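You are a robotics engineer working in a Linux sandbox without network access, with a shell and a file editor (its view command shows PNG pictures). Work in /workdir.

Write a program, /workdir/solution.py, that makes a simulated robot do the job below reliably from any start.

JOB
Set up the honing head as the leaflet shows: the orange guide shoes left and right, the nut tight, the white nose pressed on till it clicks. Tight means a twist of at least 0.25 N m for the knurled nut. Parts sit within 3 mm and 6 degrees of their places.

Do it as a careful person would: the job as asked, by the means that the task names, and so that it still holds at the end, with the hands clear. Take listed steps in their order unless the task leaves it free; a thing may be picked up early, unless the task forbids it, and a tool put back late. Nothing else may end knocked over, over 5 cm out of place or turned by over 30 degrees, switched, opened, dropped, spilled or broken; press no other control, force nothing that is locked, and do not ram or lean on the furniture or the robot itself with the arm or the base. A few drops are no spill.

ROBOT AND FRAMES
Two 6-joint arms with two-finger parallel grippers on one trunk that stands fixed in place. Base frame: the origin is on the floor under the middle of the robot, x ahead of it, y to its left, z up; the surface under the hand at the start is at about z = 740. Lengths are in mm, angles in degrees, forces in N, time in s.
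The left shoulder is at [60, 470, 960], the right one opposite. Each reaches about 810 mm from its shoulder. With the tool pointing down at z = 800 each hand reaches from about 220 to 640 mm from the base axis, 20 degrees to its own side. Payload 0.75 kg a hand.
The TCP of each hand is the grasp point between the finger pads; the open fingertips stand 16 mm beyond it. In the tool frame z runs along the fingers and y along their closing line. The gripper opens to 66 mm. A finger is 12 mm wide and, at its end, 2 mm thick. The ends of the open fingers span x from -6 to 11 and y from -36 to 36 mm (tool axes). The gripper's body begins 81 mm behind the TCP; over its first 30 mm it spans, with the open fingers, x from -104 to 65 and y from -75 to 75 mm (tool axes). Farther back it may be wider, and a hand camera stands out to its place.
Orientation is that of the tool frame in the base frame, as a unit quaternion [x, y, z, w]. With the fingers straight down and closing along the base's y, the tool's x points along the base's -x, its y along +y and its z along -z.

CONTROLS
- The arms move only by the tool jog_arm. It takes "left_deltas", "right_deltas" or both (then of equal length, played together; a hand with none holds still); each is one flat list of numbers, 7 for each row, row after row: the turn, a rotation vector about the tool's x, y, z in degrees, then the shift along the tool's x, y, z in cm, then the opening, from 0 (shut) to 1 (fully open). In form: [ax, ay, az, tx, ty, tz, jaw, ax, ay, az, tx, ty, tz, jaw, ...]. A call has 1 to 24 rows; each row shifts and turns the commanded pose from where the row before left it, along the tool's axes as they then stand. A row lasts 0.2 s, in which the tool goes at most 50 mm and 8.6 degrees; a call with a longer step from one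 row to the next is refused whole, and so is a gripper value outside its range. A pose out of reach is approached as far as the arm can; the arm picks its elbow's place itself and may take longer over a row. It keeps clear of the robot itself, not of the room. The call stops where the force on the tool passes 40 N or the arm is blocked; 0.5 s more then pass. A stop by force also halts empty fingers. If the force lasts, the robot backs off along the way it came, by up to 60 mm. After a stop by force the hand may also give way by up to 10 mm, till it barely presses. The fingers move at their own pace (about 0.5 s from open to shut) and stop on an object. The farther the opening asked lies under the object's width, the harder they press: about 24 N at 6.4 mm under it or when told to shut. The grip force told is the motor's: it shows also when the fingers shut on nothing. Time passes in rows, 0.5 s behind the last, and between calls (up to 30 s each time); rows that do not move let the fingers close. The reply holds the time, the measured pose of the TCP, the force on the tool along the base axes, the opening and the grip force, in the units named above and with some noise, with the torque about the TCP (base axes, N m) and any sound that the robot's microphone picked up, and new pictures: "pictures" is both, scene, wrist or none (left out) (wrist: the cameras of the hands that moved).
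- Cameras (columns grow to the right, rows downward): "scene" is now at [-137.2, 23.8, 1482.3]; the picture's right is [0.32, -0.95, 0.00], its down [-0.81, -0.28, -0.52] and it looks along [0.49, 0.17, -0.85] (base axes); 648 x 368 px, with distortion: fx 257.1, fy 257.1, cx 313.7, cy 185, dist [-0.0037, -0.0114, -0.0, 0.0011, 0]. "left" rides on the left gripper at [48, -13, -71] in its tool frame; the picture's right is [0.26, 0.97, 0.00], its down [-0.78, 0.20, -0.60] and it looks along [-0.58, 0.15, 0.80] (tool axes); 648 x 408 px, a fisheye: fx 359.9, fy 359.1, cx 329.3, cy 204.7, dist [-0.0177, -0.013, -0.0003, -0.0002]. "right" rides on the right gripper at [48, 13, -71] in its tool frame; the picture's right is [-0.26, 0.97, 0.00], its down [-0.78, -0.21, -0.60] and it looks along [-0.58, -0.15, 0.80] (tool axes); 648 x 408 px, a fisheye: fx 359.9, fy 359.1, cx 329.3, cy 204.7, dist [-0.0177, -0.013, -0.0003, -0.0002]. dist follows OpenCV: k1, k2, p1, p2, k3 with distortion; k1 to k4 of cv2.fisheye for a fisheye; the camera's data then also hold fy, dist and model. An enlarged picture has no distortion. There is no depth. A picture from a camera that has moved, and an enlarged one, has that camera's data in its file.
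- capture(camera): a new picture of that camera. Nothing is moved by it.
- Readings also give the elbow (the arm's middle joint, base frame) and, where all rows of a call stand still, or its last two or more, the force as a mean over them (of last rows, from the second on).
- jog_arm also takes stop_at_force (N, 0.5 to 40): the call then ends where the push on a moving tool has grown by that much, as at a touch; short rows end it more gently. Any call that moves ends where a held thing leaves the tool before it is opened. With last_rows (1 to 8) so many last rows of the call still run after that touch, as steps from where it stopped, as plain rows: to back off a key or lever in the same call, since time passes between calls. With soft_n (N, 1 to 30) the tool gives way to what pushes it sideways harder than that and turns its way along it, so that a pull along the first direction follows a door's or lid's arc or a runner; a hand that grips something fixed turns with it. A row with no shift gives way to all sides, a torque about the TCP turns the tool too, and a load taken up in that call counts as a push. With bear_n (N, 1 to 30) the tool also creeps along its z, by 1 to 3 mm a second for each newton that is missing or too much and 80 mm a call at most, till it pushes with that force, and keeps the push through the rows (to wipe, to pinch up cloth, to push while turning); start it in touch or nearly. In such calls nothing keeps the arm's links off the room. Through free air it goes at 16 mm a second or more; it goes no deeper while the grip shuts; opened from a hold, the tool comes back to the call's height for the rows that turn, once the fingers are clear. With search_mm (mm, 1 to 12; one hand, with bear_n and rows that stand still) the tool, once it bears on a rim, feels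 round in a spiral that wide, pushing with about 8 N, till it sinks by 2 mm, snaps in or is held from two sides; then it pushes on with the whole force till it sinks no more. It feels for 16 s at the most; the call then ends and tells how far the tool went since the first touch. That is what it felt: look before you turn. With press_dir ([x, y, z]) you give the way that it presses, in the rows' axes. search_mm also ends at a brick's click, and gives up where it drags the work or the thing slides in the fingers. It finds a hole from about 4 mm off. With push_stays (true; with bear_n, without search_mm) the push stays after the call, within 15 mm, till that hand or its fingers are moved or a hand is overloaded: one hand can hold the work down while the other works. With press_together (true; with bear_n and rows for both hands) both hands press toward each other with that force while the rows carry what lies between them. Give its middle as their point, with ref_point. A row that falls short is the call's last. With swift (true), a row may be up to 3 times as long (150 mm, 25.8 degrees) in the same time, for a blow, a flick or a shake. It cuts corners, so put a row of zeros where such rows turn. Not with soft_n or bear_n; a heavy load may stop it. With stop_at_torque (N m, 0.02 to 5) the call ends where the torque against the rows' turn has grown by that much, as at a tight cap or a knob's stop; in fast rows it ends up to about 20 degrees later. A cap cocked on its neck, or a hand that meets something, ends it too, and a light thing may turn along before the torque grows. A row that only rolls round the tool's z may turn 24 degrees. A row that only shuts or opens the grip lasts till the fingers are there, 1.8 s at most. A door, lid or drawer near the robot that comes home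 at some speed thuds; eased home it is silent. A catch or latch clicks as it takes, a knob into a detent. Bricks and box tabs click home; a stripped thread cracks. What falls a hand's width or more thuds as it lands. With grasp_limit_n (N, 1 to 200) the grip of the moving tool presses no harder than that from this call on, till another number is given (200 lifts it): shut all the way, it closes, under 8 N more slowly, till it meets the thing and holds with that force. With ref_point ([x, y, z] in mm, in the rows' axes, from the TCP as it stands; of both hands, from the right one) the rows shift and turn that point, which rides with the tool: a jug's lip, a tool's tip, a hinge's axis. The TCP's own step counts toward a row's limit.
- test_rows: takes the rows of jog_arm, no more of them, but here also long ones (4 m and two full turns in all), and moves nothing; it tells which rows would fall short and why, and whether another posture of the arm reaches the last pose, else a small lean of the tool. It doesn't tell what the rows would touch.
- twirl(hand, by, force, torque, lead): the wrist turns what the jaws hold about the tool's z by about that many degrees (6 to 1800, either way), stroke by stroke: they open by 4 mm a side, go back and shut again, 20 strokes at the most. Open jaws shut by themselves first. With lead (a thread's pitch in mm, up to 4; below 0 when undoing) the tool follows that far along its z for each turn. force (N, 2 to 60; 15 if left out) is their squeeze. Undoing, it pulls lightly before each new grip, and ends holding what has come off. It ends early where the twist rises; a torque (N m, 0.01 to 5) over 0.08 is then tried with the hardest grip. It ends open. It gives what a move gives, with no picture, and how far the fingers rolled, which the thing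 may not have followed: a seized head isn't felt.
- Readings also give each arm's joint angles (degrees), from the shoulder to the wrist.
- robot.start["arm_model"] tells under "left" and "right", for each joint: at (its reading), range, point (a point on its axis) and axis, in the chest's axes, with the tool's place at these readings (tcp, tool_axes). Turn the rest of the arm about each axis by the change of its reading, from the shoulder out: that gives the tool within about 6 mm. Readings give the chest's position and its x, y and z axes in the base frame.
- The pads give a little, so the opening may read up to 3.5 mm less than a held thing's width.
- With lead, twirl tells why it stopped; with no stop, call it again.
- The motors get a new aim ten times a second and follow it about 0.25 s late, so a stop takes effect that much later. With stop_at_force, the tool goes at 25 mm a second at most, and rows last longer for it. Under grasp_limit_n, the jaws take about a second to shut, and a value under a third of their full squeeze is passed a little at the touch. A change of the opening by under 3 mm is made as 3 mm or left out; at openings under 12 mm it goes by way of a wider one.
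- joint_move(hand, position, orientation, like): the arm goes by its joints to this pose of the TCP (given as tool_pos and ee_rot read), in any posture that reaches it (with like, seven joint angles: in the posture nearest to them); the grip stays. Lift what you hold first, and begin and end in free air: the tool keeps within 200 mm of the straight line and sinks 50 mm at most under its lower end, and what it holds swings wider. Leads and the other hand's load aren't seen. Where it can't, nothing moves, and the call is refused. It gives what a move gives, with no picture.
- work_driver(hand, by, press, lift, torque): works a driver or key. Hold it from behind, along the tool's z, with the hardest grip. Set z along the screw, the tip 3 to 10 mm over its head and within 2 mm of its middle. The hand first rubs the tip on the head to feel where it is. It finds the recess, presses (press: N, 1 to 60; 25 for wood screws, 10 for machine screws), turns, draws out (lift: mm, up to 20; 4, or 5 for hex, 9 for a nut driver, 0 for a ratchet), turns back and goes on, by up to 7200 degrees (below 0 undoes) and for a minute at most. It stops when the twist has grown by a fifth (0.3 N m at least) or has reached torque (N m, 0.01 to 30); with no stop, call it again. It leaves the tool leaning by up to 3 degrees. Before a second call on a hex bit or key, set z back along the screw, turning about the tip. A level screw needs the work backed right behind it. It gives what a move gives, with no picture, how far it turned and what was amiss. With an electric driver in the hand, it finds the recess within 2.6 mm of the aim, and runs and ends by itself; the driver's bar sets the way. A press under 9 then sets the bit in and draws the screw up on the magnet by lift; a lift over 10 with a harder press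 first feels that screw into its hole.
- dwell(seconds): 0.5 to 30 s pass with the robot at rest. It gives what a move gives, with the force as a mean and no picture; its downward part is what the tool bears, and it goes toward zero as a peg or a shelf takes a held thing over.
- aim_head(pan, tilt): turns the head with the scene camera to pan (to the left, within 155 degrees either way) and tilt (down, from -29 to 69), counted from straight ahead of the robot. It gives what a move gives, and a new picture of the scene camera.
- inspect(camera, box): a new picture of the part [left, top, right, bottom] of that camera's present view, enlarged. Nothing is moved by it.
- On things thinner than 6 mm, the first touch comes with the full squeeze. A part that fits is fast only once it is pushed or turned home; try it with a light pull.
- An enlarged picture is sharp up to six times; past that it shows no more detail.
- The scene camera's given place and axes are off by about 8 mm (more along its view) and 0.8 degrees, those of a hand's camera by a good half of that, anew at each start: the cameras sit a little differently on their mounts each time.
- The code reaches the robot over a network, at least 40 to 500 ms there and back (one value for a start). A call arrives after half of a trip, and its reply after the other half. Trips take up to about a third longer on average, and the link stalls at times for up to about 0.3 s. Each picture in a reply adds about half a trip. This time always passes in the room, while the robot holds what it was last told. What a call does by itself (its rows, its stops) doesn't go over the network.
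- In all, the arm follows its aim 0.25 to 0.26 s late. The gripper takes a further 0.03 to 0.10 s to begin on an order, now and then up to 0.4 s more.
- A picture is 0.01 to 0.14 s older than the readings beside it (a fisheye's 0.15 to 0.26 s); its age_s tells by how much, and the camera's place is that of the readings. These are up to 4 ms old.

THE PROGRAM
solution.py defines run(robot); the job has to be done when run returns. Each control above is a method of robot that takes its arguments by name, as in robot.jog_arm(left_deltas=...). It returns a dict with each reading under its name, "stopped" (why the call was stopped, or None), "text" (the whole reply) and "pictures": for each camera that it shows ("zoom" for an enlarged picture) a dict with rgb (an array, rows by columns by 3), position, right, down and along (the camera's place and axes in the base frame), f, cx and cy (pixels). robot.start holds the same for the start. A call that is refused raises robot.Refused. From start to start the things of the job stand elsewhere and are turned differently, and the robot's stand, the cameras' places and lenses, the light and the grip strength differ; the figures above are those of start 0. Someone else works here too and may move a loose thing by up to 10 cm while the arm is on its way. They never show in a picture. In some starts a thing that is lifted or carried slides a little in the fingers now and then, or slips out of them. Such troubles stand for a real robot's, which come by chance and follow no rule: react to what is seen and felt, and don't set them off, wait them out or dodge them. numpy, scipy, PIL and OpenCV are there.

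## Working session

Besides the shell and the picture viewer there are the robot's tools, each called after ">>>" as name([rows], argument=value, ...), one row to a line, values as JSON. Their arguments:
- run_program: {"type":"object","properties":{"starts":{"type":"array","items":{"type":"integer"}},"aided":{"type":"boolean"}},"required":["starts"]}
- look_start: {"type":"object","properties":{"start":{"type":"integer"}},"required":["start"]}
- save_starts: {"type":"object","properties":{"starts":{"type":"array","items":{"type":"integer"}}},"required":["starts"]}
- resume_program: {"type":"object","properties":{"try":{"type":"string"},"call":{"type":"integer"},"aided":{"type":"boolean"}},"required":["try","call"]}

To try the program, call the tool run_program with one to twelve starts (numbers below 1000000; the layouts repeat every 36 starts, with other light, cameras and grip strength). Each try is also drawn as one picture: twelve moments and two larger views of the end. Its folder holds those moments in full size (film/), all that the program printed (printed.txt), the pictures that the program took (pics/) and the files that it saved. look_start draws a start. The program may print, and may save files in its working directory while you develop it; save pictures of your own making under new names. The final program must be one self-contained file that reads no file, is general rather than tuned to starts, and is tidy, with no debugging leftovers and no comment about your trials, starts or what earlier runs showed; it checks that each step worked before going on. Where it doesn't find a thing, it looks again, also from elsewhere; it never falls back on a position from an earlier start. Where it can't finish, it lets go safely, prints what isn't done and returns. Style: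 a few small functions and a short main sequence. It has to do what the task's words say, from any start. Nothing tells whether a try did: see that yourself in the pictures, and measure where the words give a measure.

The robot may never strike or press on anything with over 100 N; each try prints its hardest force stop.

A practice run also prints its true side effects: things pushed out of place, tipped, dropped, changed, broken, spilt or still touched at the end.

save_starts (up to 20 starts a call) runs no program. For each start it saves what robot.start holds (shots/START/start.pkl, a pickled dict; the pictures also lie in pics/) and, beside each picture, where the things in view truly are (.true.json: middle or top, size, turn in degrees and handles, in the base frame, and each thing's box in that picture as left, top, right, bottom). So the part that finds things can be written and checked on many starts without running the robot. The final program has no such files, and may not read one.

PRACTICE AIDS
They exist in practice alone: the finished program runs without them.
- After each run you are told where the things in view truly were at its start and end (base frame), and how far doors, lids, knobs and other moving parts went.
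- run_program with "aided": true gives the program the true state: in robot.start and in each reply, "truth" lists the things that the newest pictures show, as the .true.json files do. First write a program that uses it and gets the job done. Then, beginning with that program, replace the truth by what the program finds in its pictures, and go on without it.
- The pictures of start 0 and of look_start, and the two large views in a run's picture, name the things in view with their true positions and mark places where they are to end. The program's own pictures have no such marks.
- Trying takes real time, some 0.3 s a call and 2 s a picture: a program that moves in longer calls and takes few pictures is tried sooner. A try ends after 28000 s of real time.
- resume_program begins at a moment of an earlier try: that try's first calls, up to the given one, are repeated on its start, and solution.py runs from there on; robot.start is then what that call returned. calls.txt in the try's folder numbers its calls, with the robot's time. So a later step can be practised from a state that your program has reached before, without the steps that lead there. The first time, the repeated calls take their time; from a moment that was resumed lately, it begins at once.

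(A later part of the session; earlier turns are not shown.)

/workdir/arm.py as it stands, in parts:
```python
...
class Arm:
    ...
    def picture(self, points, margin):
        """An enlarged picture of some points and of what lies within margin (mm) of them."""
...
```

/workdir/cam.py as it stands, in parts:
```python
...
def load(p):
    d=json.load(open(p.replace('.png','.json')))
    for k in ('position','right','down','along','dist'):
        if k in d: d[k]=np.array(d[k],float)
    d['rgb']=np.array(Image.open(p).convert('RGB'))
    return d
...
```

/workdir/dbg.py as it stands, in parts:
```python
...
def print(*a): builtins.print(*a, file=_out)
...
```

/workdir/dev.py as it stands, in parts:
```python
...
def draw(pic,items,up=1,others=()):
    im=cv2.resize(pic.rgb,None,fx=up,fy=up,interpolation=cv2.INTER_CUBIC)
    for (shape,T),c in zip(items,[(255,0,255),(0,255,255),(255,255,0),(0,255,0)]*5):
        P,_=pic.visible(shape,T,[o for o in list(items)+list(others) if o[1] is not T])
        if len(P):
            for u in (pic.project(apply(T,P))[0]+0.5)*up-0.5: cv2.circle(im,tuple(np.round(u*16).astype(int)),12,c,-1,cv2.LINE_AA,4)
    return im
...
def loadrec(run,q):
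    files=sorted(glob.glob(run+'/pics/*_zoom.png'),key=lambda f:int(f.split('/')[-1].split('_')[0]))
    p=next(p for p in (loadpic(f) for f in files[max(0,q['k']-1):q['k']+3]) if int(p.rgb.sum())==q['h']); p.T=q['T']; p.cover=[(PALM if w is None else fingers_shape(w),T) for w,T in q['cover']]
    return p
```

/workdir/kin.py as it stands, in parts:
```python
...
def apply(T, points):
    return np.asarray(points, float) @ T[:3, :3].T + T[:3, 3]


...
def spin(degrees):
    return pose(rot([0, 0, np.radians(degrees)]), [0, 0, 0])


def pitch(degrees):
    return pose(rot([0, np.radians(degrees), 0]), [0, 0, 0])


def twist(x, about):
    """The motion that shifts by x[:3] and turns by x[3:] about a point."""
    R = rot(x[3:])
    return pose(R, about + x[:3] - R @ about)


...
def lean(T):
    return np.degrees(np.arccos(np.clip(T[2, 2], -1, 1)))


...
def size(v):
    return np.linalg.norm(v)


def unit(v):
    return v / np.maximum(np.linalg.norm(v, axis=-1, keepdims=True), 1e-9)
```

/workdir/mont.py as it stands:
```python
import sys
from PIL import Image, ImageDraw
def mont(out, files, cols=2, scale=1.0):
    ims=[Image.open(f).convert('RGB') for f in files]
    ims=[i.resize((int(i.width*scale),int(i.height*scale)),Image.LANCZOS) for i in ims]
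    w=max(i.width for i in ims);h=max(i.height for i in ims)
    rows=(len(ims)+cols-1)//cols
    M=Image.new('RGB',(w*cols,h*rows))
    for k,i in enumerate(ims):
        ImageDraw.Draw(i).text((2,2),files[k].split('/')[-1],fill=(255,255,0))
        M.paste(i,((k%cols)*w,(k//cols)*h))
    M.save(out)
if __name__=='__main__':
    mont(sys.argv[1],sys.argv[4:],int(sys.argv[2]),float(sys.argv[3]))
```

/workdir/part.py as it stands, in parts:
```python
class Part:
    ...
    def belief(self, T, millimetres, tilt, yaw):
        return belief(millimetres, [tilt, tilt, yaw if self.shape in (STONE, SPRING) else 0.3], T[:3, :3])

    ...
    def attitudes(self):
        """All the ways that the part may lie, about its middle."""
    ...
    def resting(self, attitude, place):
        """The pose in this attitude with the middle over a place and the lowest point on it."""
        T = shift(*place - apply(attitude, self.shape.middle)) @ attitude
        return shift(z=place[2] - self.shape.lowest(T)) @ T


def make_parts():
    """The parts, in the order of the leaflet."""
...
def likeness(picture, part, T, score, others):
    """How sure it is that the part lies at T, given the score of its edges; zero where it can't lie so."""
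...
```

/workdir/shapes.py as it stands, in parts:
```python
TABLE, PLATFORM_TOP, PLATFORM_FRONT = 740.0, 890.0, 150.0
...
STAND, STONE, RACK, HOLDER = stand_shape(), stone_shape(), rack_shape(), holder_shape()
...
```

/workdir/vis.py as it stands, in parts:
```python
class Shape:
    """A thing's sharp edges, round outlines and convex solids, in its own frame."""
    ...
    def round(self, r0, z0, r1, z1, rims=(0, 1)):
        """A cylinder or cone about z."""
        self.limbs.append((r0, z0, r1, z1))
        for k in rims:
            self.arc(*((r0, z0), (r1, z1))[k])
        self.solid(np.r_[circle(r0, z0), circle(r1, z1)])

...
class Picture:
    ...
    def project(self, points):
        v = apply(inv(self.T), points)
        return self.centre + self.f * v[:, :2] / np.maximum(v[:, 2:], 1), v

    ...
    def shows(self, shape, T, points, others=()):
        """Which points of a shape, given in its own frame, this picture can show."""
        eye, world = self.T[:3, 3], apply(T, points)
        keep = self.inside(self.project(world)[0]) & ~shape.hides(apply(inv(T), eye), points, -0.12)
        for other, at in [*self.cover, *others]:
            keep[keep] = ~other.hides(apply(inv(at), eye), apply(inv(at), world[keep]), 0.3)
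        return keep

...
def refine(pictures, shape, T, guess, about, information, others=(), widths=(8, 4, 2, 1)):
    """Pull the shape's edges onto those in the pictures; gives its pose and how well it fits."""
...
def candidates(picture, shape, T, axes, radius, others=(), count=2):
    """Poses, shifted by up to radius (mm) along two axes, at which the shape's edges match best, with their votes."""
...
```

View /workdir/v/m.png

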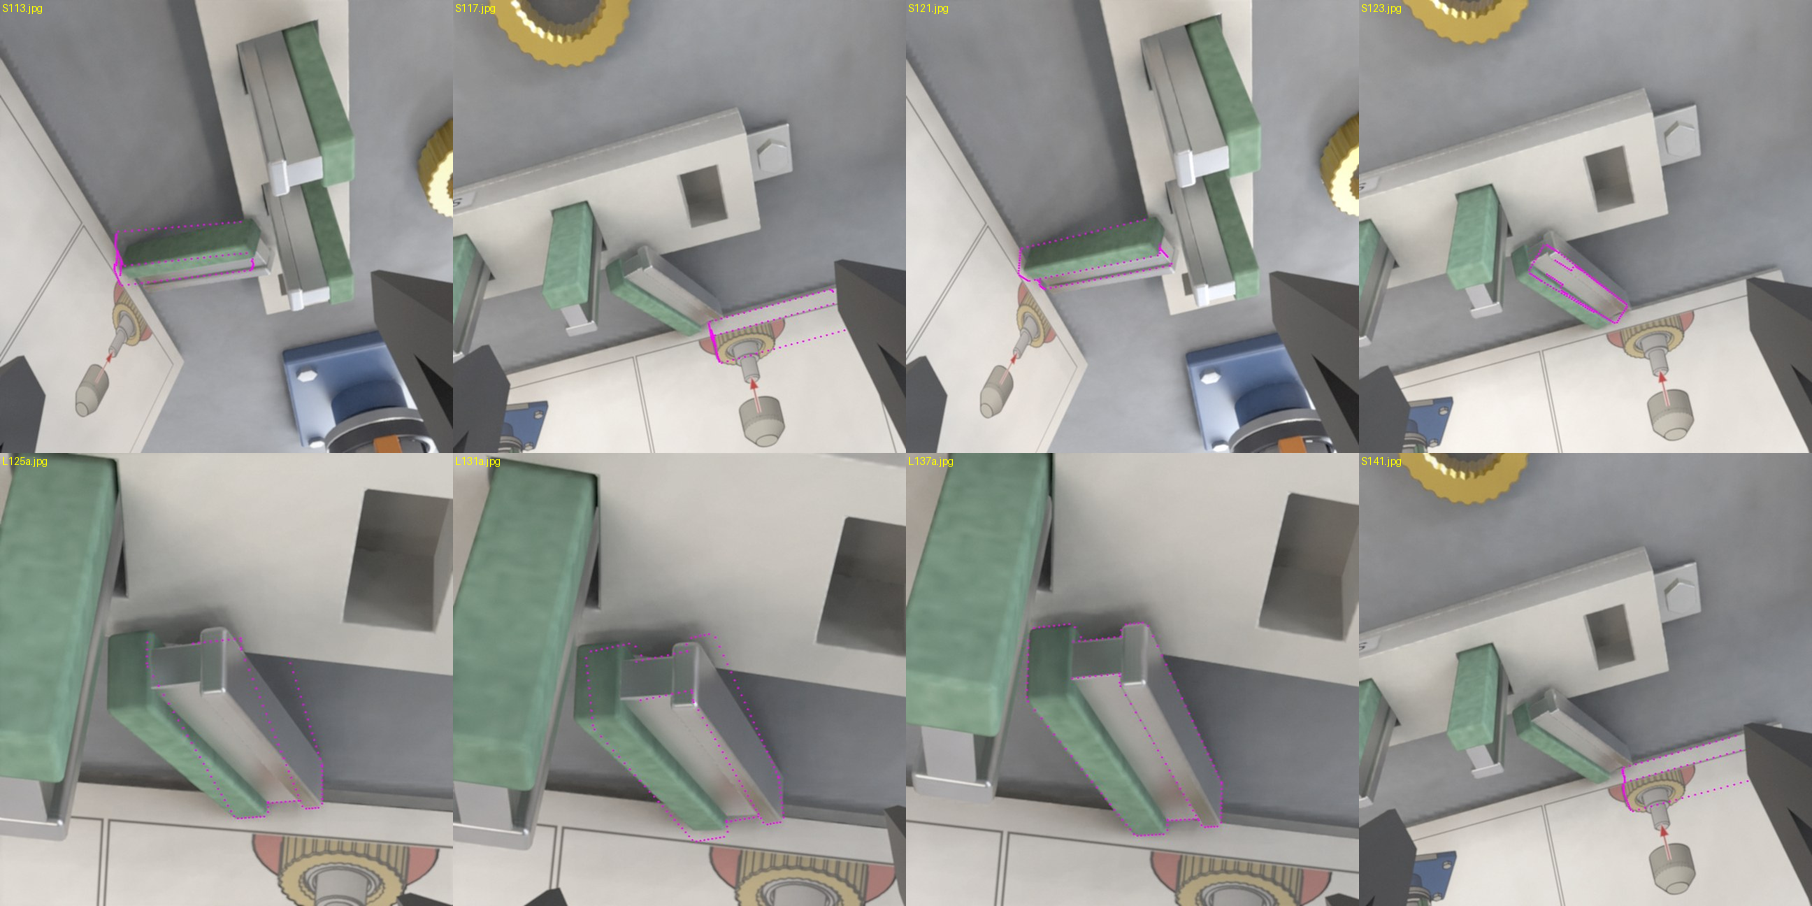

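```bash
cd /workdir && python3 - <<'EOF'
import pickle,glob,json
import numpy as np
np.set_printoptions(precision=1,suppress=True,linewidth=200)
for f in sorted(glob.glob('/workdir/runs/026_start*/drops.pkl')):
    D=pickle.load(open(f,'rb'))
    for d in D: print(f[-20:-10],d['k'],np.array(d['at']),str(d['truth'])[:200],len(d['pics']))
for s in range(20):
    t=json.load(open(glob.glob(f'shots/{s}/pics/*scene*.true.json')[0]))
    t=t if isinstance(t,list) else t['things']
    print(s,[(x['name'],x.get('middle'),x.get('size'),x.get('turn')) for x in t if 'leaf' in x['name']])
EOF
sed -n 40,70p v/f2.py
```

```text
026_start1 1 [[  -0.    -1.    -0.   570.7]
 [  -0.8   -0.     0.5 -262.9]
 [  -0.5    0.    -0.8  842.8]
 [   0.     0.     0.     1. ]] [{'name': 'lower keeper ring', 'centre': [558.0, 193.0, 745.0], 'size': [60.0, 59.0, 10.0], 'yaw': -90.0, 'tilt': 0, 'foot_top_z': [740.0, 750.0]}, {'name': 'honing stone', 'centre': [580.0, -88.0, 77 4
026_start1 3 [[  -0.9    0.     0.5  566.2]
 [   0.     1.    -0.  -126.5]
 [  -0.5    0.    -0.9  848.6]
 [   0.     0.     0.     1. ]] [{'name': 'lower keeper ring', 'centre': [558.0, 193.0, 745.0], 'size': [60.0, 59.0, 10.0], 'yaw': -90.0, 'tilt': 0, 'foot_top_z': [740.0, 750.0]}, {'name': 'honing stone', 'centre': [580.0, -88.0, 77 4
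026_start1 5 [[ -0.8   0.    0.6 566.2]
 [  0.    1.   -0.  -83.7]
 [ -0.6  -0.   -0.8 843. ]
 [  0.    0.    0.    1. ]] [{'name': 'lower keeper ring', 'centre': [558.0, 193.0, 745.0], 'size': [60.0, 59.0, 10.0], 'yaw': -90.0, 'tilt': 0, 'foot_top_z': [740.0, 750.0]}, {'name': 'honing stone', 'centre': [544.0, -40.0, 74 4
026_start1 2 [[  -0.    -1.    -0.   372. ]
 [  -0.9   -0.     0.5 -203.2]
 [  -0.5    0.    -0.9  827.7]
 [   0.     0.     0.     1. ]] [{'name': 'lower keeper ring', 'centre': [558.0, 193.0, 745.0], 'size': [60.0, 59.0, 10.0], 'yaw': -90.0, 'tilt': 0, 'foot_top_z': [740.0, 750.0]}, {'name': 'honing stone', 'centre': [544.0, -40.0, 74 4
026_start1 7 [[ -0.9  -0.    0.5 608.7]
 [ -0.    1.    0.  271.6]
 [ -0.5   0.   -0.9 832.3]
 [  0.    0.    0.    1. ]] [{'name': 'lower keeper ring', 'centre': [558.0, 193.0, 745.0], 'size': [60.0, 59.0, 10.0], 'yaw': -90.0, 'tilt': 0, 'foot_top_z': [740.0, 750.0]}, {'name': 'honing stone', 'centre': [544.0, -40.0, 74 4
026_start1 8 [[ -0.9  -0.    0.5 615. ]
 [ -0.    1.    0.  227.2]
 [ -0.5  -0.   -0.9 876. ]
 [  0.    0.    0.    1. ]] [{'name': 'lower keeper ring', 'centre': [557.0, 192.0, 745.0], 'size': [60.0, 59.0, 10.0], 'yaw': -90.0, 'tilt': 0, 'foot_top_z': [740.0, 750.0]}, {'name': 'honing stone', 'centre': [544.0, -40.0, 74 4
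026_start1 11 [[ -0.9  -0.    0.5 364.1]
 [ -0.    1.   -0.  -81.4]
 [ -0.5  -0.   -0.9 809.9]
 [  0.    0.    0.    1. ]] [{'name': 'lower keeper ring', 'centre': [557.0, 192.0, 745.0], 'size': [60.0, 59.0, 10.0], 'yaw': -90.0, 'tilt': 0, 'foot_top_z': [740.0, 750.0]}, {'name': 'honing stone', 'centre': [544.0, -40.0, 74 4
026_start1 10 [[  -0.9   -0.1    0.5  498.7]
 [  -0.1    1.     0.1 -110.4]
 [  -0.5    0.    -0.9  813.2]
 [   0.     0.     0.     1. ]] [{'name': 'lower keeper ring', 'centre': [557.0, 192.0, 745.0], 'size': [60.0, 59.0, 10.0], 'yaw': -90.0, 'tilt': 0, 'foot_top_z': [740.0, 750.0]}, {'name': 'honing stone', 'centre': [544.0, -40.0, 74 4
026_start2 1 [[   0.    -1.    -0.   588.3]
 [  -0.9   -0.     0.5 -317.5]
 [  -0.5    0.    -0.9  843. ]
 [   0.     0.     0.     1. ]] [{'name': 'lower keeper ring', 'centre': [373.0, 177.0, 745.0], 'size': [60.0, 59.0, 10.0], 'yaw': -71.0, 'tilt': 0, 'foot_top_z': [740.0, 750.0]}, {'name': 'honing stone', 'centre': [580.0, -88.0, 77 4
026_start2 3 [[  -0.9   -0.     0.5  583.1]
 [  -0.     1.     0.  -226.8]
 [  -0.5    0.    -0.9  871.8]
 [   0.     0.     0.     1. ]] [{'name': 'lower keeper ring', 'centre': [373.0, 177.0, 745.0], 'size': [60.0, 59.0, 10.0], 'yaw': -71.0, 'tilt': 0, 'foot_top_z': [740.0, 750.0]}, {'name': 'honing stone', 'centre': [580.0, -88.0, 77 4
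026_start2 5 [[ -0.8  -0.    0.6 579.1]
 [ -0.    1.   -0.  -96.8]
 [ -0.6  -0.   -0.8 840.8]
 [  0.    0.    0.    1. ]] [{'name': 'lower keeper ring', 'centre': [373.0, 177.0, 745.0], 'size': [60.0, 59.0, 10.0], 'yaw': -71.0, 'tilt': 0, 'foot_top_z': [740.0, 750.0]}, {'name': 'honing stone', 'centre': [585.0, -76.0, 78 4
026_start2 2 [[   0.    -1.    -0.   372.7]
 [  -0.9   -0.     0.5 -202.9]
 [  -0.5    0.    -0.9  827.3]
 [   0.     0.     0.     1. ]] [{'name': 'lower keeper ring', 'centre': [373.0, 177.0, 745.0], 'size': [60.0, 59.0, 10.0], 'yaw': -71.0, 'tilt': 0, 'foot_top_z': [740.0, 750.0]}, {'name': 'honing stone', 'centre': [585.0, -76.0, 78 4
026_start2 4 [[  -0.9    0.     0.5  422.6]
 [  -0.     1.    -0.  -108.2]
 [  -0.5   -0.    -0.9  837.4]
 [   0.     0.     0.     1. ]] [{'name': 'lower keeper ring', 'centre': [373.0, 177.0, 745.0], 'size': [60.0, 59.0, 10.0], 'yaw': -71.0, 'tilt': 0, 'foot_top_z': [740.0, 750.0]}, {'name': 'honing stone', 'centre': [585.0, -76.0, 78 4
026_start2 7 [[ -0.9  -0.    0.5 623.4]
 [ -0.    1.    0.  258. ]
 [ -0.5  -0.   -0.9 842.4]
 [  0.    0.    0.    1. ]] [{'name': 'lower keeper ring', 'centre': [373.0, 177.0, 745.0], 'size': [60.0, 59.0, 10.0], 'yaw': -71.0, 'tilt': 0, 'foot_top_z': [740.0, 750.0]}, {'name': 'honing stone', 'centre': [585.0, -76.0, 78 4
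026_start2 8 [[ -0.9  -0.    0.5 627.5]
 [ -0.    1.    0.  213.1]
 [ -0.5  -0.   -0.9 853.8]
 [  0.    0.    0.    1. ]] [{'name': 'lower keeper ring', 'centre': [373.0, 177.0, 745.0], 'size': [60.0, 59.0, 10.0], 'yaw': -71.0, 'tilt': 0, 'foot_top_z': [740.0, 750.0]}, {'name': 'honing stone', 'centre': [585.0, -76.0, 78 4
026_start2 11 [[  -0.9   -0.     0.5  546.4]
 [   0.     1.     0.  -216.9]
 [  -0.5    0.    -0.9  807.2]
 [   0.     0.     0.     1. ]] [{'name': 'lower keeper ring', 'centre': [373.0, 177.0, 745.0], 'size': [60.0, 59.0, 10.0], 'yaw': -71.0, 'tilt': 0, 'foot_top_z': [740.0, 750.0]}, {'name': 'honing stone', 'centre': [585.0, -76.0, 78 4
026_start2 10 [[ -0.8  -0.1   0.6 517.2]
 [ -0.1   1.    0.1 -90. ]
 [ -0.6  -0.   -0.8 816.7]
 [  0.    0.    0.    1. ]] [{'name': 'lower keeper ring', 'centre': [373.0, 177.0, 745.0], 'size': [60.0, 59.0, 10.0], 'yaw': -71.0, 'tilt': 0, 'foot_top_z': [740.0, 750.0]}, {'name': 'honing stone', 'centre': [585.0, -76.0, 78 4
026_start4 1 [[   0.    -1.    -0.   581.5]
 [  -0.8   -0.     0.5 -269.4]
 [  -0.5   -0.    -0.8  852. ]
 [   0.     0.     0.     1. ]] [{'name': 'lower keeper ring', 'centre': [429.0, 188.0, 745.0], 'size': [60.0, 59.0, 10.0], 'yaw': -71.0, 'tilt': 0, 'foot_top_z': [740.0, 750.0]}, {'name': 'honing stone', 'centre': [580.0, -88.0, 77 4
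026_start4 3 [[  -0.9   -0.     0.5  572. ]
 [  -0.     1.     0.  -129.5]
 [  -0.5   -0.    -0.9  873.6]
 [   0.     0.     0.     1. ]] [{'name': 'lower keeper ring', 'centre': [429.0, 188.0, 745.0], 'size': [60.0, 59.0, 10.0], 'yaw': -71.0, 'tilt': 0, 'foot_top_z': [740.0, 750.0]}, {'name': 'honing stone', 'centre': [580.0, -88.0, 77 4
026_start4 5 [[ -0.8  -0.    0.6 569.6]
 [ -0.    1.   -0.  -89.8]
 [ -0.6  -0.   -0.8 845.9]
 [  0.    0.    0.    1. ]] [{'name': 'lower keeper ring', 'centre': [429.0, 188.0, 745.0], 'size': [60.0, 59.0, 10.0], 'yaw': -71.0, 'tilt': 0, 'foot_top_z': [740.0, 750.0]}, {'name': 'honing stone', 'centre': [580.0, -88.0, 77 4
026_start4 2 [[   0.    -1.    -0.   374.5]
 [  -0.9   -0.     0.5 -203.6]
 [  -0.5    0.    -0.9  826.9]
 [   0.     0.     0.     1. ]] [{'name': 'lower keeper ring', 'centre': [429.0, 188.0, 745.0], 'size': [60.0, 59.0, 10.0], 'yaw': -71.0, 'tilt': 0, 'foot_top_z': [740.0, 750.0]}, {'name': 'honing stone', 'centre': [580.0, -88.0, 77 4
026_start4 4 [[  -0.9   -0.     0.5  426.1]
 [  -0.     1.    -0.  -106.4]
 [  -0.5   -0.    -0.9  838.7]
 [   0.     0.     0.     1. ]] [{'name': 'lower keeper ring', 'centre': [429.0, 188.0, 745.0], 'size': [60.0, 59.0, 10.0], 'yaw': -71.0, 'tilt': 0, 'foot_top_z': [740.0, 750.0]}, {'name': 'honing stone', 'centre': [580.0, -88.0, 77 4
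026_start4 7 [[ -0.8   0.5   0.4 610.2]
 [  0.4   0.9  -0.2 265.6]
 [ -0.5   0.   -0.9 834. ]
 [  0.    0.    0.    1. ]] [{'name': 'lower keeper ring', 'centre': [429.0, 188.0, 745.0], 'size': [60.0, 59.0, 10.0], 'yaw': -71.0, 'tilt': 0, 'foot_top_z': [740.0, 750.0]}, {'name': 'honing stone', 'centre': [580.0, -88.0, 77 4
026_start4 8 [[ -0.9  -0.    0.5 616.5]
 [ -0.    1.    0.  219.1]
 [ -0.5   0.   -0.9 883.1]
 [  0.    0.    0.    1. ]] [{'name': 'lower keeper ring', 'centre': [429.0, 188.0, 745.0], 'size': [60.0, 59.0, 10.0], 'yaw': -71.0, 'tilt': 0, 'foot_top_z': [740.0, 750.0]}, {'name': 'honing stone', 'centre': [580.0, -88.0, 77 4
026_start4 11 [[  -0.9    0.     0.5  377.3]
 [   0.     1.    -0.  -151.3]
 [  -0.5    0.    -0.9  809. ]
 [   0.     0.     0.     1. ]] [{'name': 'lower keeper ring', 'centre': [429.0, 188.0, 745.0], 'size': [60.0, 59.0, 10.0], 'yaw': -71.0, 'tilt': 0, 'foot_top_z': [740.0, 750.0]}, {'name': 'honing stone', 'centre': [580.0, -88.0, 77 4
026_start4 10 [[  -0.1   -1.     0.1  456.4]
 [  -0.9    0.1    0.5 -132.2]
 [  -0.5   -0.    -0.9  791. ]
 [   0.     0.     0.     1. ]] [{'name': 'lower keeper ring', 'centre': [429.0, 188.0, 745.0], 'size': [60.0, 59.0, 10.0], 'yaw': -71.0, 'tilt': 0, 'foot_top_z': [740.0, 750.0]}, {'name': 'honing stone', 'centre': [580.0, -88.0, 77 4
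026_start7 1 [[   0.    -1.    -0.   572.5]
 [  -0.9   -0.     0.5 -307. ]
 [  -0.5    0.    -0.9  846.2]
 [   0.     0.     0.     1. ]] [{'name': 'lower keeper ring', 'centre': [413.0, 207.0, 745.0], 'size': [60.0, 59.0, 10.0], 'yaw': -86.0, 'tilt': 0, 'foot_top_z': [740.0, 750.0]}, {'name': 'honing stone', 'centre': [580.0, -88.0, 77 4
026_start7 3 [[  -0.9   -0.     0.5  561.6]
 [  -0.     1.     0.  -217. ]
 [  -0.5   -0.    -0.9  847.2]
 [   0.     0.     0.     1. ]] [{'name': 'lower keeper ring', 'centre': [413.0, 207.0, 745.0], 'size': [60.0, 59.0, 10.0], 'yaw': -86.0, 'tilt': 0, 'foot_top_z': [740.0, 750.0]}, {'name': 'honing stone', 'centre': [580.0, -88.0, 77 4
026_start7 5 [[ -0.8  -0.    0.6 561.9]
 [ -0.    1.    0.  -83.3]
 [ -0.6  -0.   -0.8 838. ]
 [  0.    0.    0.    1. ]] [{'name': 'lower keeper ring', 'centre': [413.0, 207.0, 745.0], 'size': [60.0, 59.0, 10.0], 'yaw': -86.0, 'tilt': 0, 'foot_top_z': [740.0, 750.0]}, {'name': 'honing stone', 'centre': [583.0, -54.0, 75 4
026_start7 2 [[  -0.    -1.    -0.   371.9]
 [  -0.9   -0.     0.5 -201.3]
 [  -0.5    0.    -0.9  828.6]
 [   0.     0.     0.     1. ]] [{'name': 'lower keeper ring', 'centre': [413.0, 207.0, 745.0], 'size': [60.0, 59.0, 10.0], 'yaw': -86.0, 'tilt': 0, 'foot_top_z': [740.0, 750.0]}, {'name': 'honing stone', 'centre': [583.0, -54.0, 75 4
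026_start7 4 [[  -0.9    0.     0.5  424.6]
 [  -0.     1.    -0.  -107.3]
 [  -0.5   -0.    -0.9  838. ]
 [   0.     0.     0.     1. ]] [{'name': 'lower keeper ring', 'centre': [413.0, 207.0, 745.0], 'size': [60.0, 59.0, 10.0], 'yaw': -86.0, 'tilt': 0, 'foot_top_z': [740.0, 750.0]}, {'name': 'honing stone', 'centre': [583.0, -54.0, 75 4
026_start7 7 [[ -0.9  -0.    0.5 602.3]
 [ -0.    1.    0.  272.9]
 [ -0.5  -0.   -0.9 842.7]
 [  0.    0.    0.    1. ]] [{'name': 'lower keeper ring', 'centre': [413.0, 207.0, 745.0], 'size': [60.0, 59.0, 10.0], 'yaw': -86.0, 'tilt': 0, 'foot_top_z': [740.0, 750.0]}, {'name': 'honing stone', 'centre': [583.0, -54.0, 75 4
026_start7 8 [[ -0.9  -0.    0.5 603.4]
 [ -0.    1.    0.  228.1]
 [ -0.5   0.   -0.9 861.4]
 [  0.    0.    0.    1. ]] [{'name': 'lower keeper ring', 'centre': [413.0, 207.0, 745.0], 'size': [60.0, 59.0, 10.0], 'yaw': -86.0, 'tilt': 0, 'foot_top_z': [740.0, 750.0]}, {'name': 'honing stone', 'centre': [583.0, -54.0, 75 4
026_start7 11 [[  -0.9    0.     0.5  436.6]
 [   0.     1.    -0.  -144.4]
 [  -0.5    0.    -0.9  806.5]
 [   0.     0.     0.     1. ]] [{'name': 'lower keeper ring', 'centre': [413.0, 207.0, 745.0], 'size': [60.0, 59.0, 10.0], 'yaw': -86.0, 'tilt': 0, 'foot_top_z': [740.0, 750.0]}, {'name': 'honing stone', 'centre': [583.0, -54.0, 75 4
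026_start7 10 [[ -0.    1.   -0.  366.9]
 [  0.9  -0.   -0.5 -12.7]
 [ -0.5  -0.   -0.9 825.7]
 [  0.    0.    0.    1. ]] [{'name': 'lower keeper ring', 'centre': [413.0, 207.0, 745.0], 'size': [60.0, 59.0, 10.0], 'yaw': -86.0, 'tilt': 0, 'foot_top_z': [740.0, 750.0]}, {'name': 'honing stone', 'centre': [583.0, -54.0, 75 4
0 []
1 []
2 []
3 []
4 []
5 [('leaflet', None, [420.0, 193.0, 265.0], None)]
6 []
7 []
8 []
9 []
10 []
11 []
12 []
13 []
14 [('leaflet', None, [420.0, 193.0, 265.0], None)]
15 [('leaflet', None, [420.0, 193.0, 265.0], None)]
16 []
17 [('leaflet', None, [420.0, 193.0, 265.0], None)]
18 [('leaflet', None, [420.0, 193.0, 265.0], None)]
19 []
  parts=make_parts()
  for s in map(int,sys.argv[1:]):
    run=f'runs/026_start{s}'; D=pickle.load(open(run+'/drops.pkl','rb')); ims=[]
    for d in D:
        part=parts[d['k']]
        others=[(STAND,d['stand']),(RACK,d['rack']),(HOLDER,d['holder'])]+[(p.shape,T) for p,T in zip(parts,d['poses']) if T is not None]
        for j in (0,):
            pic=loadrec(run,d['pics'][j])
            print(s,part.name,end=' ')
            T=spot(pic,part,np.r_[d['at'][:2,3],TABLE],60,others)[0]
            ims.append(draw(pic,[(part.shape,T)],others=others))
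    sheet(f'v/s{s}.png',ims,5,0.6)
```

```bash
cd /workdir && python3 - <<'EOF'
import pickle,glob,json
for s in range(20):
    for f in glob.glob(f'shots/{s}/pics/*.true.json'):
        t=json.load(open(f)); t=t if isinstance(t,list) else t['things']
        L=[x for x in t if 'leaf' in x['name']]
        if L: print(s,L[0]['centre'],L[0]['yaw'],L[0].get('tilt')); break
D=pickle.load(open('runs/026_start1/drops.pkl','rb')); print({x['name'] for x in D[0]['truth']})
EOF
cat > v/bench.py <<'EOF'
exec(open('/workdir/dev.py').read())
import os
NAMES={'black ring':'lower keeper ring','stone':'honing stone','guide shoe':'guide shoe','spring':'spring','feed cone':'cone','nut':'nut','nose':'nose','red ring':'upper'}
def cases():
    exec(open('/workdir/part.py').read(),globals())
    parts=make_parts(); out=[]
    for s in (1,2,4,7):
        run=f'runs/026_start{s}'
        for i,d in enumerate(pickle.load(open(run+'/drops.pkl','rb'))):
            part=parts[d['k']]
            known=[(p.shape,T) for p,T in zip(parts,d['poses']) if T is not None]
            others=[('STAND',d['stand']),('RACK',d['rack']),('HOLDER',d['holder'])]+[(next(k for k,v in globals().items() if v is a),T) for a,T in known]
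            tr=[np.array(x['centre']) for x in d['truth'] if NAMES[part.name] in x['name']]
            tr=[c for c in tr if all(size(c-apply(T,a.middle))>8 for a,T in known)]
            tr=min(tr,key=lambda c:size((c-d['at'][:3,3])[:2])) if tr else None
            for j in (0,1): out.append(dict(id=f'{s}.{i}.{j}',run=run,q=d['pics'][j],k=d['k'],place=np.r_[tr[:2]+[8,-6] if tr is not None else d['at'][:2,3],TABLE],home=None,others=others,truth=tr))
    T0={0:{82:(584,-225,777),**{n:(621,-111,757) for n in (113,117,121,123,127,129,141,147,153)},115:None,119:None},
        5:{74:(328,-18,770),195:(330,-19,749),203:(333,-17,748),205:(333,-17,748)},
        7:{12:(356,292,746),33:None,34:None,35:None,36:(538,57,847),134:(352,-96,770),136:None,137:(352,-96,770),141:(352,-96,770),143:None,146:(352,-96,770),148:None},
        9:{36:(351,54,772),38:None,39:(351,54,772),41:None,93:(275,33,749),131:(353,52,772),154:None,156:None,157:None,159:None,161:None,203:(356,52,770),205:None,206:(356,52,770),208:None,210:(356,52,770),213:(356,52,770),222:None}}
    for s,tr in T0.items():
        run=f'runs/027_start{s}'
        for n,c in tr.items():
            d=pickle.load(open(f'{run}/S{n:03d}.pkl','rb'))
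            out.append(dict(id=f'{s}S{n}',run=run,q=d['pics'][0],k=d['k'],place=d['place'],home=d['home'],others=d['others'],truth=None if c is None else np.array(c,float)))
    return out
if __name__=='__main__':
    C=cases(); pickle.dump(C,open('v/cases.pkl','wb')); print(len(C),sum(c['truth'] is None for c in C))
EOF
python3 v/bench.py
```

```text
5 [746.0, -118.0, 873.0] -78.0 0
14 [749.0, -174.0, 873.0] -83.0 0
15 [772.0, -204.0, 873.0] -100.0 0
17 [719.0, -178.0, 873.0] -85.0 0
18 [752.0, -267.0, 873.0] -81.0 0
{'feed cone', 'upper keeper ring', 'pilot nose', 'lower keeper ring', 'return spring', 'knurled nut', 'guide shoe', 'honing stone'}
116 20
```

```bash
cd /workdir && cat > v/g3.py <<'EOF'
exec(open('/workdir/dev.py').read())
exec(open('/workdir/part.py').read())
BLOCK,CARRIER=Shape(),Shape(); BLOCK.solids,CARRIER.solids=STONE.solids[:1],STONE.solids[1:]
blk=np.array(list(product((-7,-4),(-4,0,4),range(3,59,6)))); car=np.array(list(product((1,7.5),(-1.5,1.5),range(3,59,6))))
for s in (0,5,7,9):
    run=f'runs/027_start{s}'
    sc={int(l.split()[0][1:]):float(l.split()[2][2:]) for l in open(run+'/log.txt') if l.startswith('  L') and ' STONE ' in l}
    G,O,C=[],[],[]
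    for n,score in sc.items():
        if score<0.78: continue
        d=pickle.load(open(f'{run}/L{n:03d}.pkl','rb')); p=loadrec(run,d['pics'][0]); T=d['T']
        others=[(globals()[a],T) for a,T in d['others']]
        L=np.log(cv2.GaussianBlur(p.rgb,(0,0),1)+4.0)
        def chroma(P,cover):
            P=P[p.shows(Shape(),T,P,[*others,(cover,T)])]
            u,v=p.project(apply(T,P))[0].round().astype(int).T; c=L[v,u]; return np.c_[c[:,0]-c[:,1],c[:,1]-c[:,2]]
        b=chroma(blk,CARRIER); C.append(chroma(car,BLOCK))
        if len(b): (O if np.median(b[:,0])>0.1 else G).append(b)
    for name,X in (('green',G),('orange',O),('carrier',C)):
        if X: X=np.vstack(X); print(s,name,len(X),np.percentile(X[:,0],[2,10,50,90,98]),np.percentile(X[:,1],[2,10,50,90,98]))
EOF
python3 v/g3.py
```

```text
0 green 1064 [-0.33 -0.31 -0.29 -0.26 -0.24] [0.14 0.15 0.18 0.22 0.24]
0 orange 1561 [0.44 0.51 0.56 0.58 0.59] [0.49 0.66 0.78 0.85 0.86]
0 carrier 1082 [-0.04 -0.01  0.01  0.04  0.07] [-0.08 -0.05 -0.03  0.01  0.05]
5 orange 1761 [0.41 0.52 0.57 0.59 0.6 ] [0.33 0.64 0.81 0.9  0.92]
5 carrier 1150 [-0.03 -0.02  0.    0.02  0.06] [-0.02 -0.    0.03  0.05  0.06]
7 green 2722 [-0.3  -0.28 -0.25 -0.21 -0.2 ] [0.22 0.23 0.25 0.27 0.29]
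7 orange 1567 [0.51 0.54 0.58 0.6  0.62] [0.63 0.74 0.84 0.89 0.92]
7 carrier 1736 [-0.03 -0.01  0.03  0.09  0.16] [-0.02  0.    0.02  0.06  0.07]
9 green 3213 [-0.27 -0.26 -0.23 -0.21 -0.19] [0.25 0.26 0.28 0.3  0.32]
9 orange 1742 [0.5  0.6  0.62 0.65 0.66] [0.62 0.76 0.89 0.98 1.03]
9 carrier 2323 [-0.01  0.    0.03  0.08  0.1 ] [0.01 0.02 0.04 0.08 0.1 ]
```

```bash
cd /workdir && sed -i "s/'red ring':'upper'/'red ring':'upper keeper'/" v/bench.py && cat > v/b1.py <<'EOF'
# cache the starts
exec(open('/workdir/dev.py').read())
exec(open('/workdir/part.py').read())
cv2.setNumThreads(1)
C=pickle.load(open('v/cases.pkl','rb')); parts=make_parts(); k=int(sys.argv[1])
for c in C[k::2]:
    part=parts[c['k']]; picture=loadrec(c['run'],c['q'])
    starts=[s for a in part.attitudes() for s in candidates(picture,part.shape,part.resting(a,c['place']+[0,0,4]),np.eye(3,2),56)]
    pickle.dump(starts,open(f"v/cache/{c['id']}.pkl",'wb'))
EOF
mkdir -p v/cache; export OMP_NUM_THREADS=1 OPENBLAS_NUM_THREADS=1; (timeout 1500 python3 v/b1.py 0 & timeout 1500 python3 v/b1.py 1; wait); ls v/cache | wc -l
```

```text
Still running in the background as job /tmp/bash_jobs.1000/dc79d9be22c6 (pid 7321).
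```

```bash
cd /workdir; ls v/cache | wc -l; cat /tmp/bash_jobs.1000/dc79d9be22c6/rc 2>/dev/null; cat /tmp/bash_jobs.1000/dc79d9be22c6/stderr; ps aux | grep b1.py | head
```

```text
116
0
agent     7356  0.0  0.0   4320  2660 ?        S    01:47   0:00 grep b1.py
```

```bash
cd /workdir && mkdir -p old/r27 && cp kin.py vis.py shapes.py arm.py part.py cell.py work.py dbg.py old/r27/ && cat > v/b2.py <<'EOF'
exec(open('/workdir/dev.py').read())
exec(open('/workdir/part.py').read())
import time
cv2.setNumThreads(1)
BLOCK,CARRIER=Shape(),Shape(); BLOCK.solids,CARRIER.solids=STONE.solids[:1],STONE.solids[1:]
BLK=np.array(list(product((-7.5,-3.3),(-4.3,4.3),np.linspace(2,57.4,7)))); CAR=np.array(list(product((1,7.5),(0,),np.linspace(2,57.4,7))))
def paint(picture,part,T,others):
    if part.round: return 0
    if not hasattr(picture,'hue'): picture.hue=-np.diff(np.log(cv2.GaussianBlur(picture.rgb,(0,0),1)+4.0))
    hue=np.array((0.58,0.8) if 'shoe' in part.name else (-0.26,0.23))
    def hits(P,cover):
        P=P[picture.shows(Shape(),T,P,[*others,(cover,T)])]
        u,v=picture.project(apply(T,P))[0].round().astype(int).T
        return np.linalg.norm(picture.hue[v,u]-hue,axis=1)<0.55*size(hue)
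    a,b=hits(BLK,CARRIER),hits(CAR,BLOCK)
    return (2*a.sum()-len(a)-b.sum())/(len(a)+4)
def face_shows(picture,part,T,others): return paint(picture,part,T,others)*0.2/0.12
def spot2(picture,part,place,others,starts):
    shape=part.shape
    def fit(T,widths):
        return refine([picture],shape,T,T,apply(T,shape.middle),part.belief(T,6,10,20),others,widths)
    def ranked(fits,count):
        return sorted(((T,likeness(picture,part,T,score,others)) for T,score in fits),key=lambda f:-f[1])[:count]
    starts=sorted(starts,key=lambda s:-s[1]-PW*paint(picture,part,s[0],()))[:120]
    for turn,tilt in [(0,0),*product(range(0,360,90),(8,16))] if part.home is not None else ():
        T=part.home@spin(turn)@pitch(tilt)@spin(-turn)
        starts+=candidates(picture,shape,T,np.eye(3,2),12,others,1)
    fits=ranked((fit(T,(8,4,2)) for T,_ in starts),20)
    fits=ranked((fit(T,(3,2,1.5,1)) for T,_ in fits),3)
    first=fits[0]
    rng=np.random.default_rng(0)
    for _ in range(3):
        tries=[]
        for T,_ in fits:
            for k in range(12):
                m=apply(T,shape.middle); sight=unit(m-picture.T[:3,3])
                tries.append(twist(np.r_[rng.normal(0,6)*sight,rng.normal(0,0.12,3)],m)@T@spin(rng.choice([0,0,0,30,-30,180])))
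        fits=sorted(fits+ranked((fit(T,(6,3,2,1.5,1)) for T in tries),3),key=lambda f:-f[1])[:3]
    return first,fits[0]
PW=0.15
if __name__=='__main__':
    C=pickle.load(open('v/cases.pkl','rb')); parts=make_parts(); k=int(sys.argv[1]); sel=sys.argv[2]
    C=[c for c in C if (sel=='stone')==(not parts[c['k']].round)]
    for c in C[k::2]:
        part=parts[c['k']]; part.home=c['home']; picture=loadrec(c['run'],c['q']); others=[(globals()[a],T) for a,T in c['others']]
        t=time.process_time()
        R=spot2(picture,part,c['place'],others,pickle.load(open(f"v/cache/{c['id']}.pkl",'rb')))
        print(c['id'],part.name[:5],*[f"{s:.2f} p{paint(picture,part,T,others):.1f} "+('NEG' if c['truth'] is None else f"err {size(apply(T,part.shape.middle)-c['truth']):.0f}")+f" lean {lean(T):.0f} |" for T,s in R],f'{time.process_time()-t:.0f}s',flush=True)
        cv2.imwrite(f"v/cache/{c['id']}.jpg",draw(picture,[(part.shape,R[1][0])],others=others)[...,::-1])
EOF
export OMP_NUM_THREADS=1 OPENBLAS_NUM_THREADS=1; (python3 v/b2.py 0 stone > v/o0.txt & python3 v/b2.py 1 stone > v/o1.txt; wait); sort v/o0.txt v/o1.txt
```

```text
0S113 stone 0.87 p0.9 err 8 lean 69 | 0.88 p0.9 err 8 lean 69 | 11s
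0S115 stone 0.95 p0.8 NEG lean 67 | 0.95 p0.8 NEG lean 67 | 12s
0S117 stone 0.93 p0.8 err 2 lean 67 | 0.93 p0.8 err 2 lean 67 | 12s
0S119 stone 0.97 p0.9 NEG lean 68 | 0.97 p0.9 NEG lean 68 | 11s
0S121 stone 0.83 p0.7 err 8 lean 74 | 0.89 p0.9 err 8 lean 70 | 11s
0S123 stone 0.93 p0.8 err 2 lean 68 | 0.93 p0.8 err 2 lean 68 | 12s
0S127 stone 0.87 p0.9 err 7 lean 69 | 0.97 p0.9 err 3 lean 68 | 11s
0S129 stone 0.93 p0.8 err 2 lean 67 | 0.93 p0.8 err 2 lean 67 | 12s
0S141 stone 0.91 p0.8 err 3 lean 68 | 0.91 p0.8 err 3 lean 68 | 12s
0S147 stone 0.94 p0.8 err 2 lean 67 | 0.94 p0.8 err 2 lean 68 | 12s
0S153 stone 0.94 p0.8 err 2 lean 67 | 0.94 p0.8 err 2 lean 67 | 12s
0S82 stone 1.06 p0.8 err 1 lean 2 | 1.08 p0.8 err 1 lean 2 | 11s
1.0.0 guide 1.04 p0.9 err 9 lean 62 | 1.04 p0.9 err 9 lean 61 | 11s
1.0.1 guide 1.05 p0.9 err 10 lean 61 | 1.05 p0.9 err 10 lean 61 | 11s
1.1.0 stone 0.79 p0.0 err 11 lean 74 | 0.93 p0.0 err 10 lean 66 | 10s
1.1.1 stone 0.78 p0.8 err 23 lean 24 | 0.84 p0.8 err 23 lean 21 | 10s
1.2.0 stone 0.69 p-0.7 err 39 lean 60 | 0.88 p0.0 err 34 lean 60 | 10s
1.2.1 stone 0.66 p0.0 err 45 lean 28 | 0.66 p0.0 err 45 lean 28 | 9s
1.3.0 guide 1.10 p0.9 err 10 lean 89 | 1.11 p0.9 err 10 lean 91 | 12s
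1.3.1 guide 1.03 p0.9 err 11 lean 87 | 1.04 p0.9 err 11 lean 87 | 11s
2.0.0 guide 0.99 p0.8 err 15 lean 1 | 1.00 p0.8 err 15 lean 1 | 11s
2.0.1 guide 0.92 p0.8 err 18 lean 7 | 0.96 p0.8 err 14 lean 1 | 12s
2.1.0 stone 0.98 p0.8 err 16 lean 14 | 1.06 p0.8 err 13 lean 1 | 11s
2.1.1 stone 0.87 p0.7 err 11 lean 6 | 0.99 p0.8 err 14 lean 2 | 11s
2.2.0 stone 0.79 p0.7 err 10 lean 35 | 0.98 p0.9 err 11 lean 29 | 11s
2.2.1 stone 0.82 p0.9 err 12 lean 28 | 0.85 p0.6 err 29 lean 27 | 10s
2.3.0 guide 1.03 p0.9 err 14 lean 0 | 1.03 p0.9 err 14 lean 0 | 12s
2.3.1 guide 1.04 p0.9 err 14 lean 0 | 1.04 p0.9 err 14 lean 0 | 11s
2.4.0 stone 1.03 p0.9 err 11 lean 91 | 1.05 p0.9 err 12 lean 90 | 11s
2.4.1 stone 0.96 p0.9 err 15 lean 93 | 0.96 p0.9 err 15 lean 84 | 11s
4.0.0 guide 1.06 p0.8 err 5 lean 2 | 1.08 p0.8 err 5 lean 2 | 10s
4.0.1 guide 1.08 p0.8 err 4 lean 3 | 1.08 p0.8 err 4 lean 3 | 10s
4.1.0 stone 0.92 p0.9 err 5 lean 64 | 0.93 p0.9 err 4 lean 64 | 11s
4.1.1 stone 0.95 p0.9 err 3 lean 65 | 0.98 p0.9 err 7 lean 65 | 10s
4.2.0 stone 0.92 p0.9 err 62 lean 64 | 0.97 p0.7 err 6 lean 14 | 10s
4.2.1 stone 1.03 p0.8 err 5 lean 0 | 1.04 p0.8 err 5 lean 0 | 10s
4.3.0 guide 1.02 p0.9 err 5 lean 1 | 1.02 p0.9 err 4 lean 1 | 10s
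4.3.1 guide 1.00 p0.9 err 3 lean 0 | 1.00 p0.9 err 3 lean 0 | 10s
4.4.0 stone 0.96 p0.9 err 7 lean 86 | 0.99 p0.8 err 11 lean 82 | 10s
4.4.1 stone 0.90 p0.9 err 4 lean 96 | 0.94 p0.9 err 4 lean 94 | 10s
5S195 guide 0.90 p0.0 err 1 lean 86 | 0.95 p0.3 err 0 lean 90 | 12s
5S203 guide 0.96 p0.8 err 2 lean 93 | 1.01 p0.8 err 3 lean 89 | 12s
5S205 guide 0.92 p0.8 err 2 lean 92 | 0.95 p0.8 err 2 lean 89 | 12s
5S74 guide 1.03 p0.9 err 0 lean 1 | 1.04 p0.9 err 0 lean 1 | 12s
7.0.0 guide 1.02 p0.8 err 11 lean 0 | 1.04 p0.8 err 11 lean 3 | 11s
7.0.1 guide 1.08 p0.8 err 12 lean 4 | 1.09 p0.8 err 12 lean 3 | 10s
7.1.0 stone 0.74 p0.0 err 15 lean 61 | 0.77 p0.0 err 15 lean 63 | 10s
7.1.1 stone 0.67 p0.2 err 32 lean 43 | 0.75 p-0.1 err 17 lean 63 | 9s
7.2.0 stone 1.02 p0.9 err 16 lean 67 | 1.02 p0.9 err 16 lean 67 | 11s
7.2.1 stone 1.01 p0.9 err 15 lean 67 | 1.01 p0.9 err 15 lean 67 | 11s
7.3.0 guide 1.01 p0.9 err 11 lean 0 | 1.02 p0.9 err 11 lean 0 | 11s
7.3.1 guide 1.06 p0.9 err 11 lean 0 | 1.06 p0.9 err 11 lean 0 | 11s
7.4.0 stone 0.98 p0.9 err 17 lean 97 | 1.00 p0.9 err 17 lean 98 | 11s
7.4.1 stone 0.90 p0.9 err 23 lean 85 | 0.90 p0.9 err 20 lean 87 | 11s
7S134 stone 0.90 p0.9 err 19 lean 25 | 0.93 p0.9 err 18 lean 21 | 12s
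7S136 stone 0.60 p-0.1 NEG lean 13 | 0.60 p-0.1 NEG lean 13 | 11s
7S137 stone 0.90 p0.8 err 0 lean 0 | 0.91 p0.8 err 0 lean 0 | 12s
7S141 stone 0.90 p0.9 err 19 lean 25 | 0.90 p0.9 err 19 lean 25 | 13s
7S143 stone 0.49 p-0.7 NEG lean 62 | 0.66 p0.0 NEG lean 94 | 10s
7S146 stone 0.88 p0.9 err 17 lean 23 | 0.92 p0.9 err 16 lean 21 | 12s
7S148 stone 0.51 p-0.8 NEG lean 59 | 0.51 p-0.8 NEG lean 59 | 11s
9S131 stone 0.98 p0.9 err 3 lean 0 | 0.98 p0.9 err 2 lean 0 | 12s
9S154 stone 0.35 p-0.2 NEG lean 15 | 0.50 p-0.5 NEG lean 48 | 11s
9S156 stone 0.48 p-0.3 NEG lean 84 | 0.50 p-0.3 NEG lean 85 | 11s
9S157 stone 0.14 p0.0 NEG lean 66 | 0.61 p0.0 NEG lean 68 | 8s
9S159 stone 0.25 p0.0 NEG lean 17 | 0.26 p0.0 NEG lean 17 | 12s
9S161 stone 0.43 p-0.6 NEG lean 44 | 0.55 p0.2 NEG lean 45 | 11s
9S203 stone 0.95 p0.9 err 5 lean 1 | 0.95 p0.9 err 5 lean 1 | 12s
9S205 stone 0.48 p-0.3 NEG lean 81 | 0.51 p-0.3 NEG lean 84 | 11s
9S206 stone 0.83 p0.8 err 6 lean 0 | 0.83 p0.8 err 6 lean 0 | 12s
9S208 stone 0.75 p0.0 NEG lean 80 | 0.79 p0.0 NEG lean 80 | 11s
9S210 stone 0.95 p0.9 err 5 lean 1 | 0.95 p0.9 err 5 lean 1 | 13s
9S213 stone 0.81 p0.8 err 6 lean 0 | 0.81 p0.8 err 6 lean 0 | 12s
9S222 stone 0.67 p0.0 NEG lean 81 | 0.76 p0.0 NEG lean 84 | 12s
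9S36 guide 0.83 p0.8 err 1 lean 1 | 0.83 p0.8 err 1 lean 1 | 12s
9S38 guide 0.49 p0.0 NEG lean 69 | 0.60 p0.3 NEG lean 61 | 10s
9S39 guide 0.92 p0.7 err 2 lean 1 | 0.97 p0.8 err 1 lean 0 | 11s
9S41 guide 0.48 p-0.2 NEG lean 91 | 0.58 p-0.2 NEG lean 29 | 11s
9S93 stone 0.96 p0.9 err 1 lean 91 | 0.97 p0.9 err 1 lean 91 | 12s
```

```bash
cd /workdir && python3 mont.py v/m.png 4 0.7 v/cache/{1.1.0,1.1.1,1.2.0,1.2.1,7.1.0,7.1.1,7S134,7S146,2.2.0,2.2.1,9S208,4.2.0}.jpg
```

```text
(no output)
```

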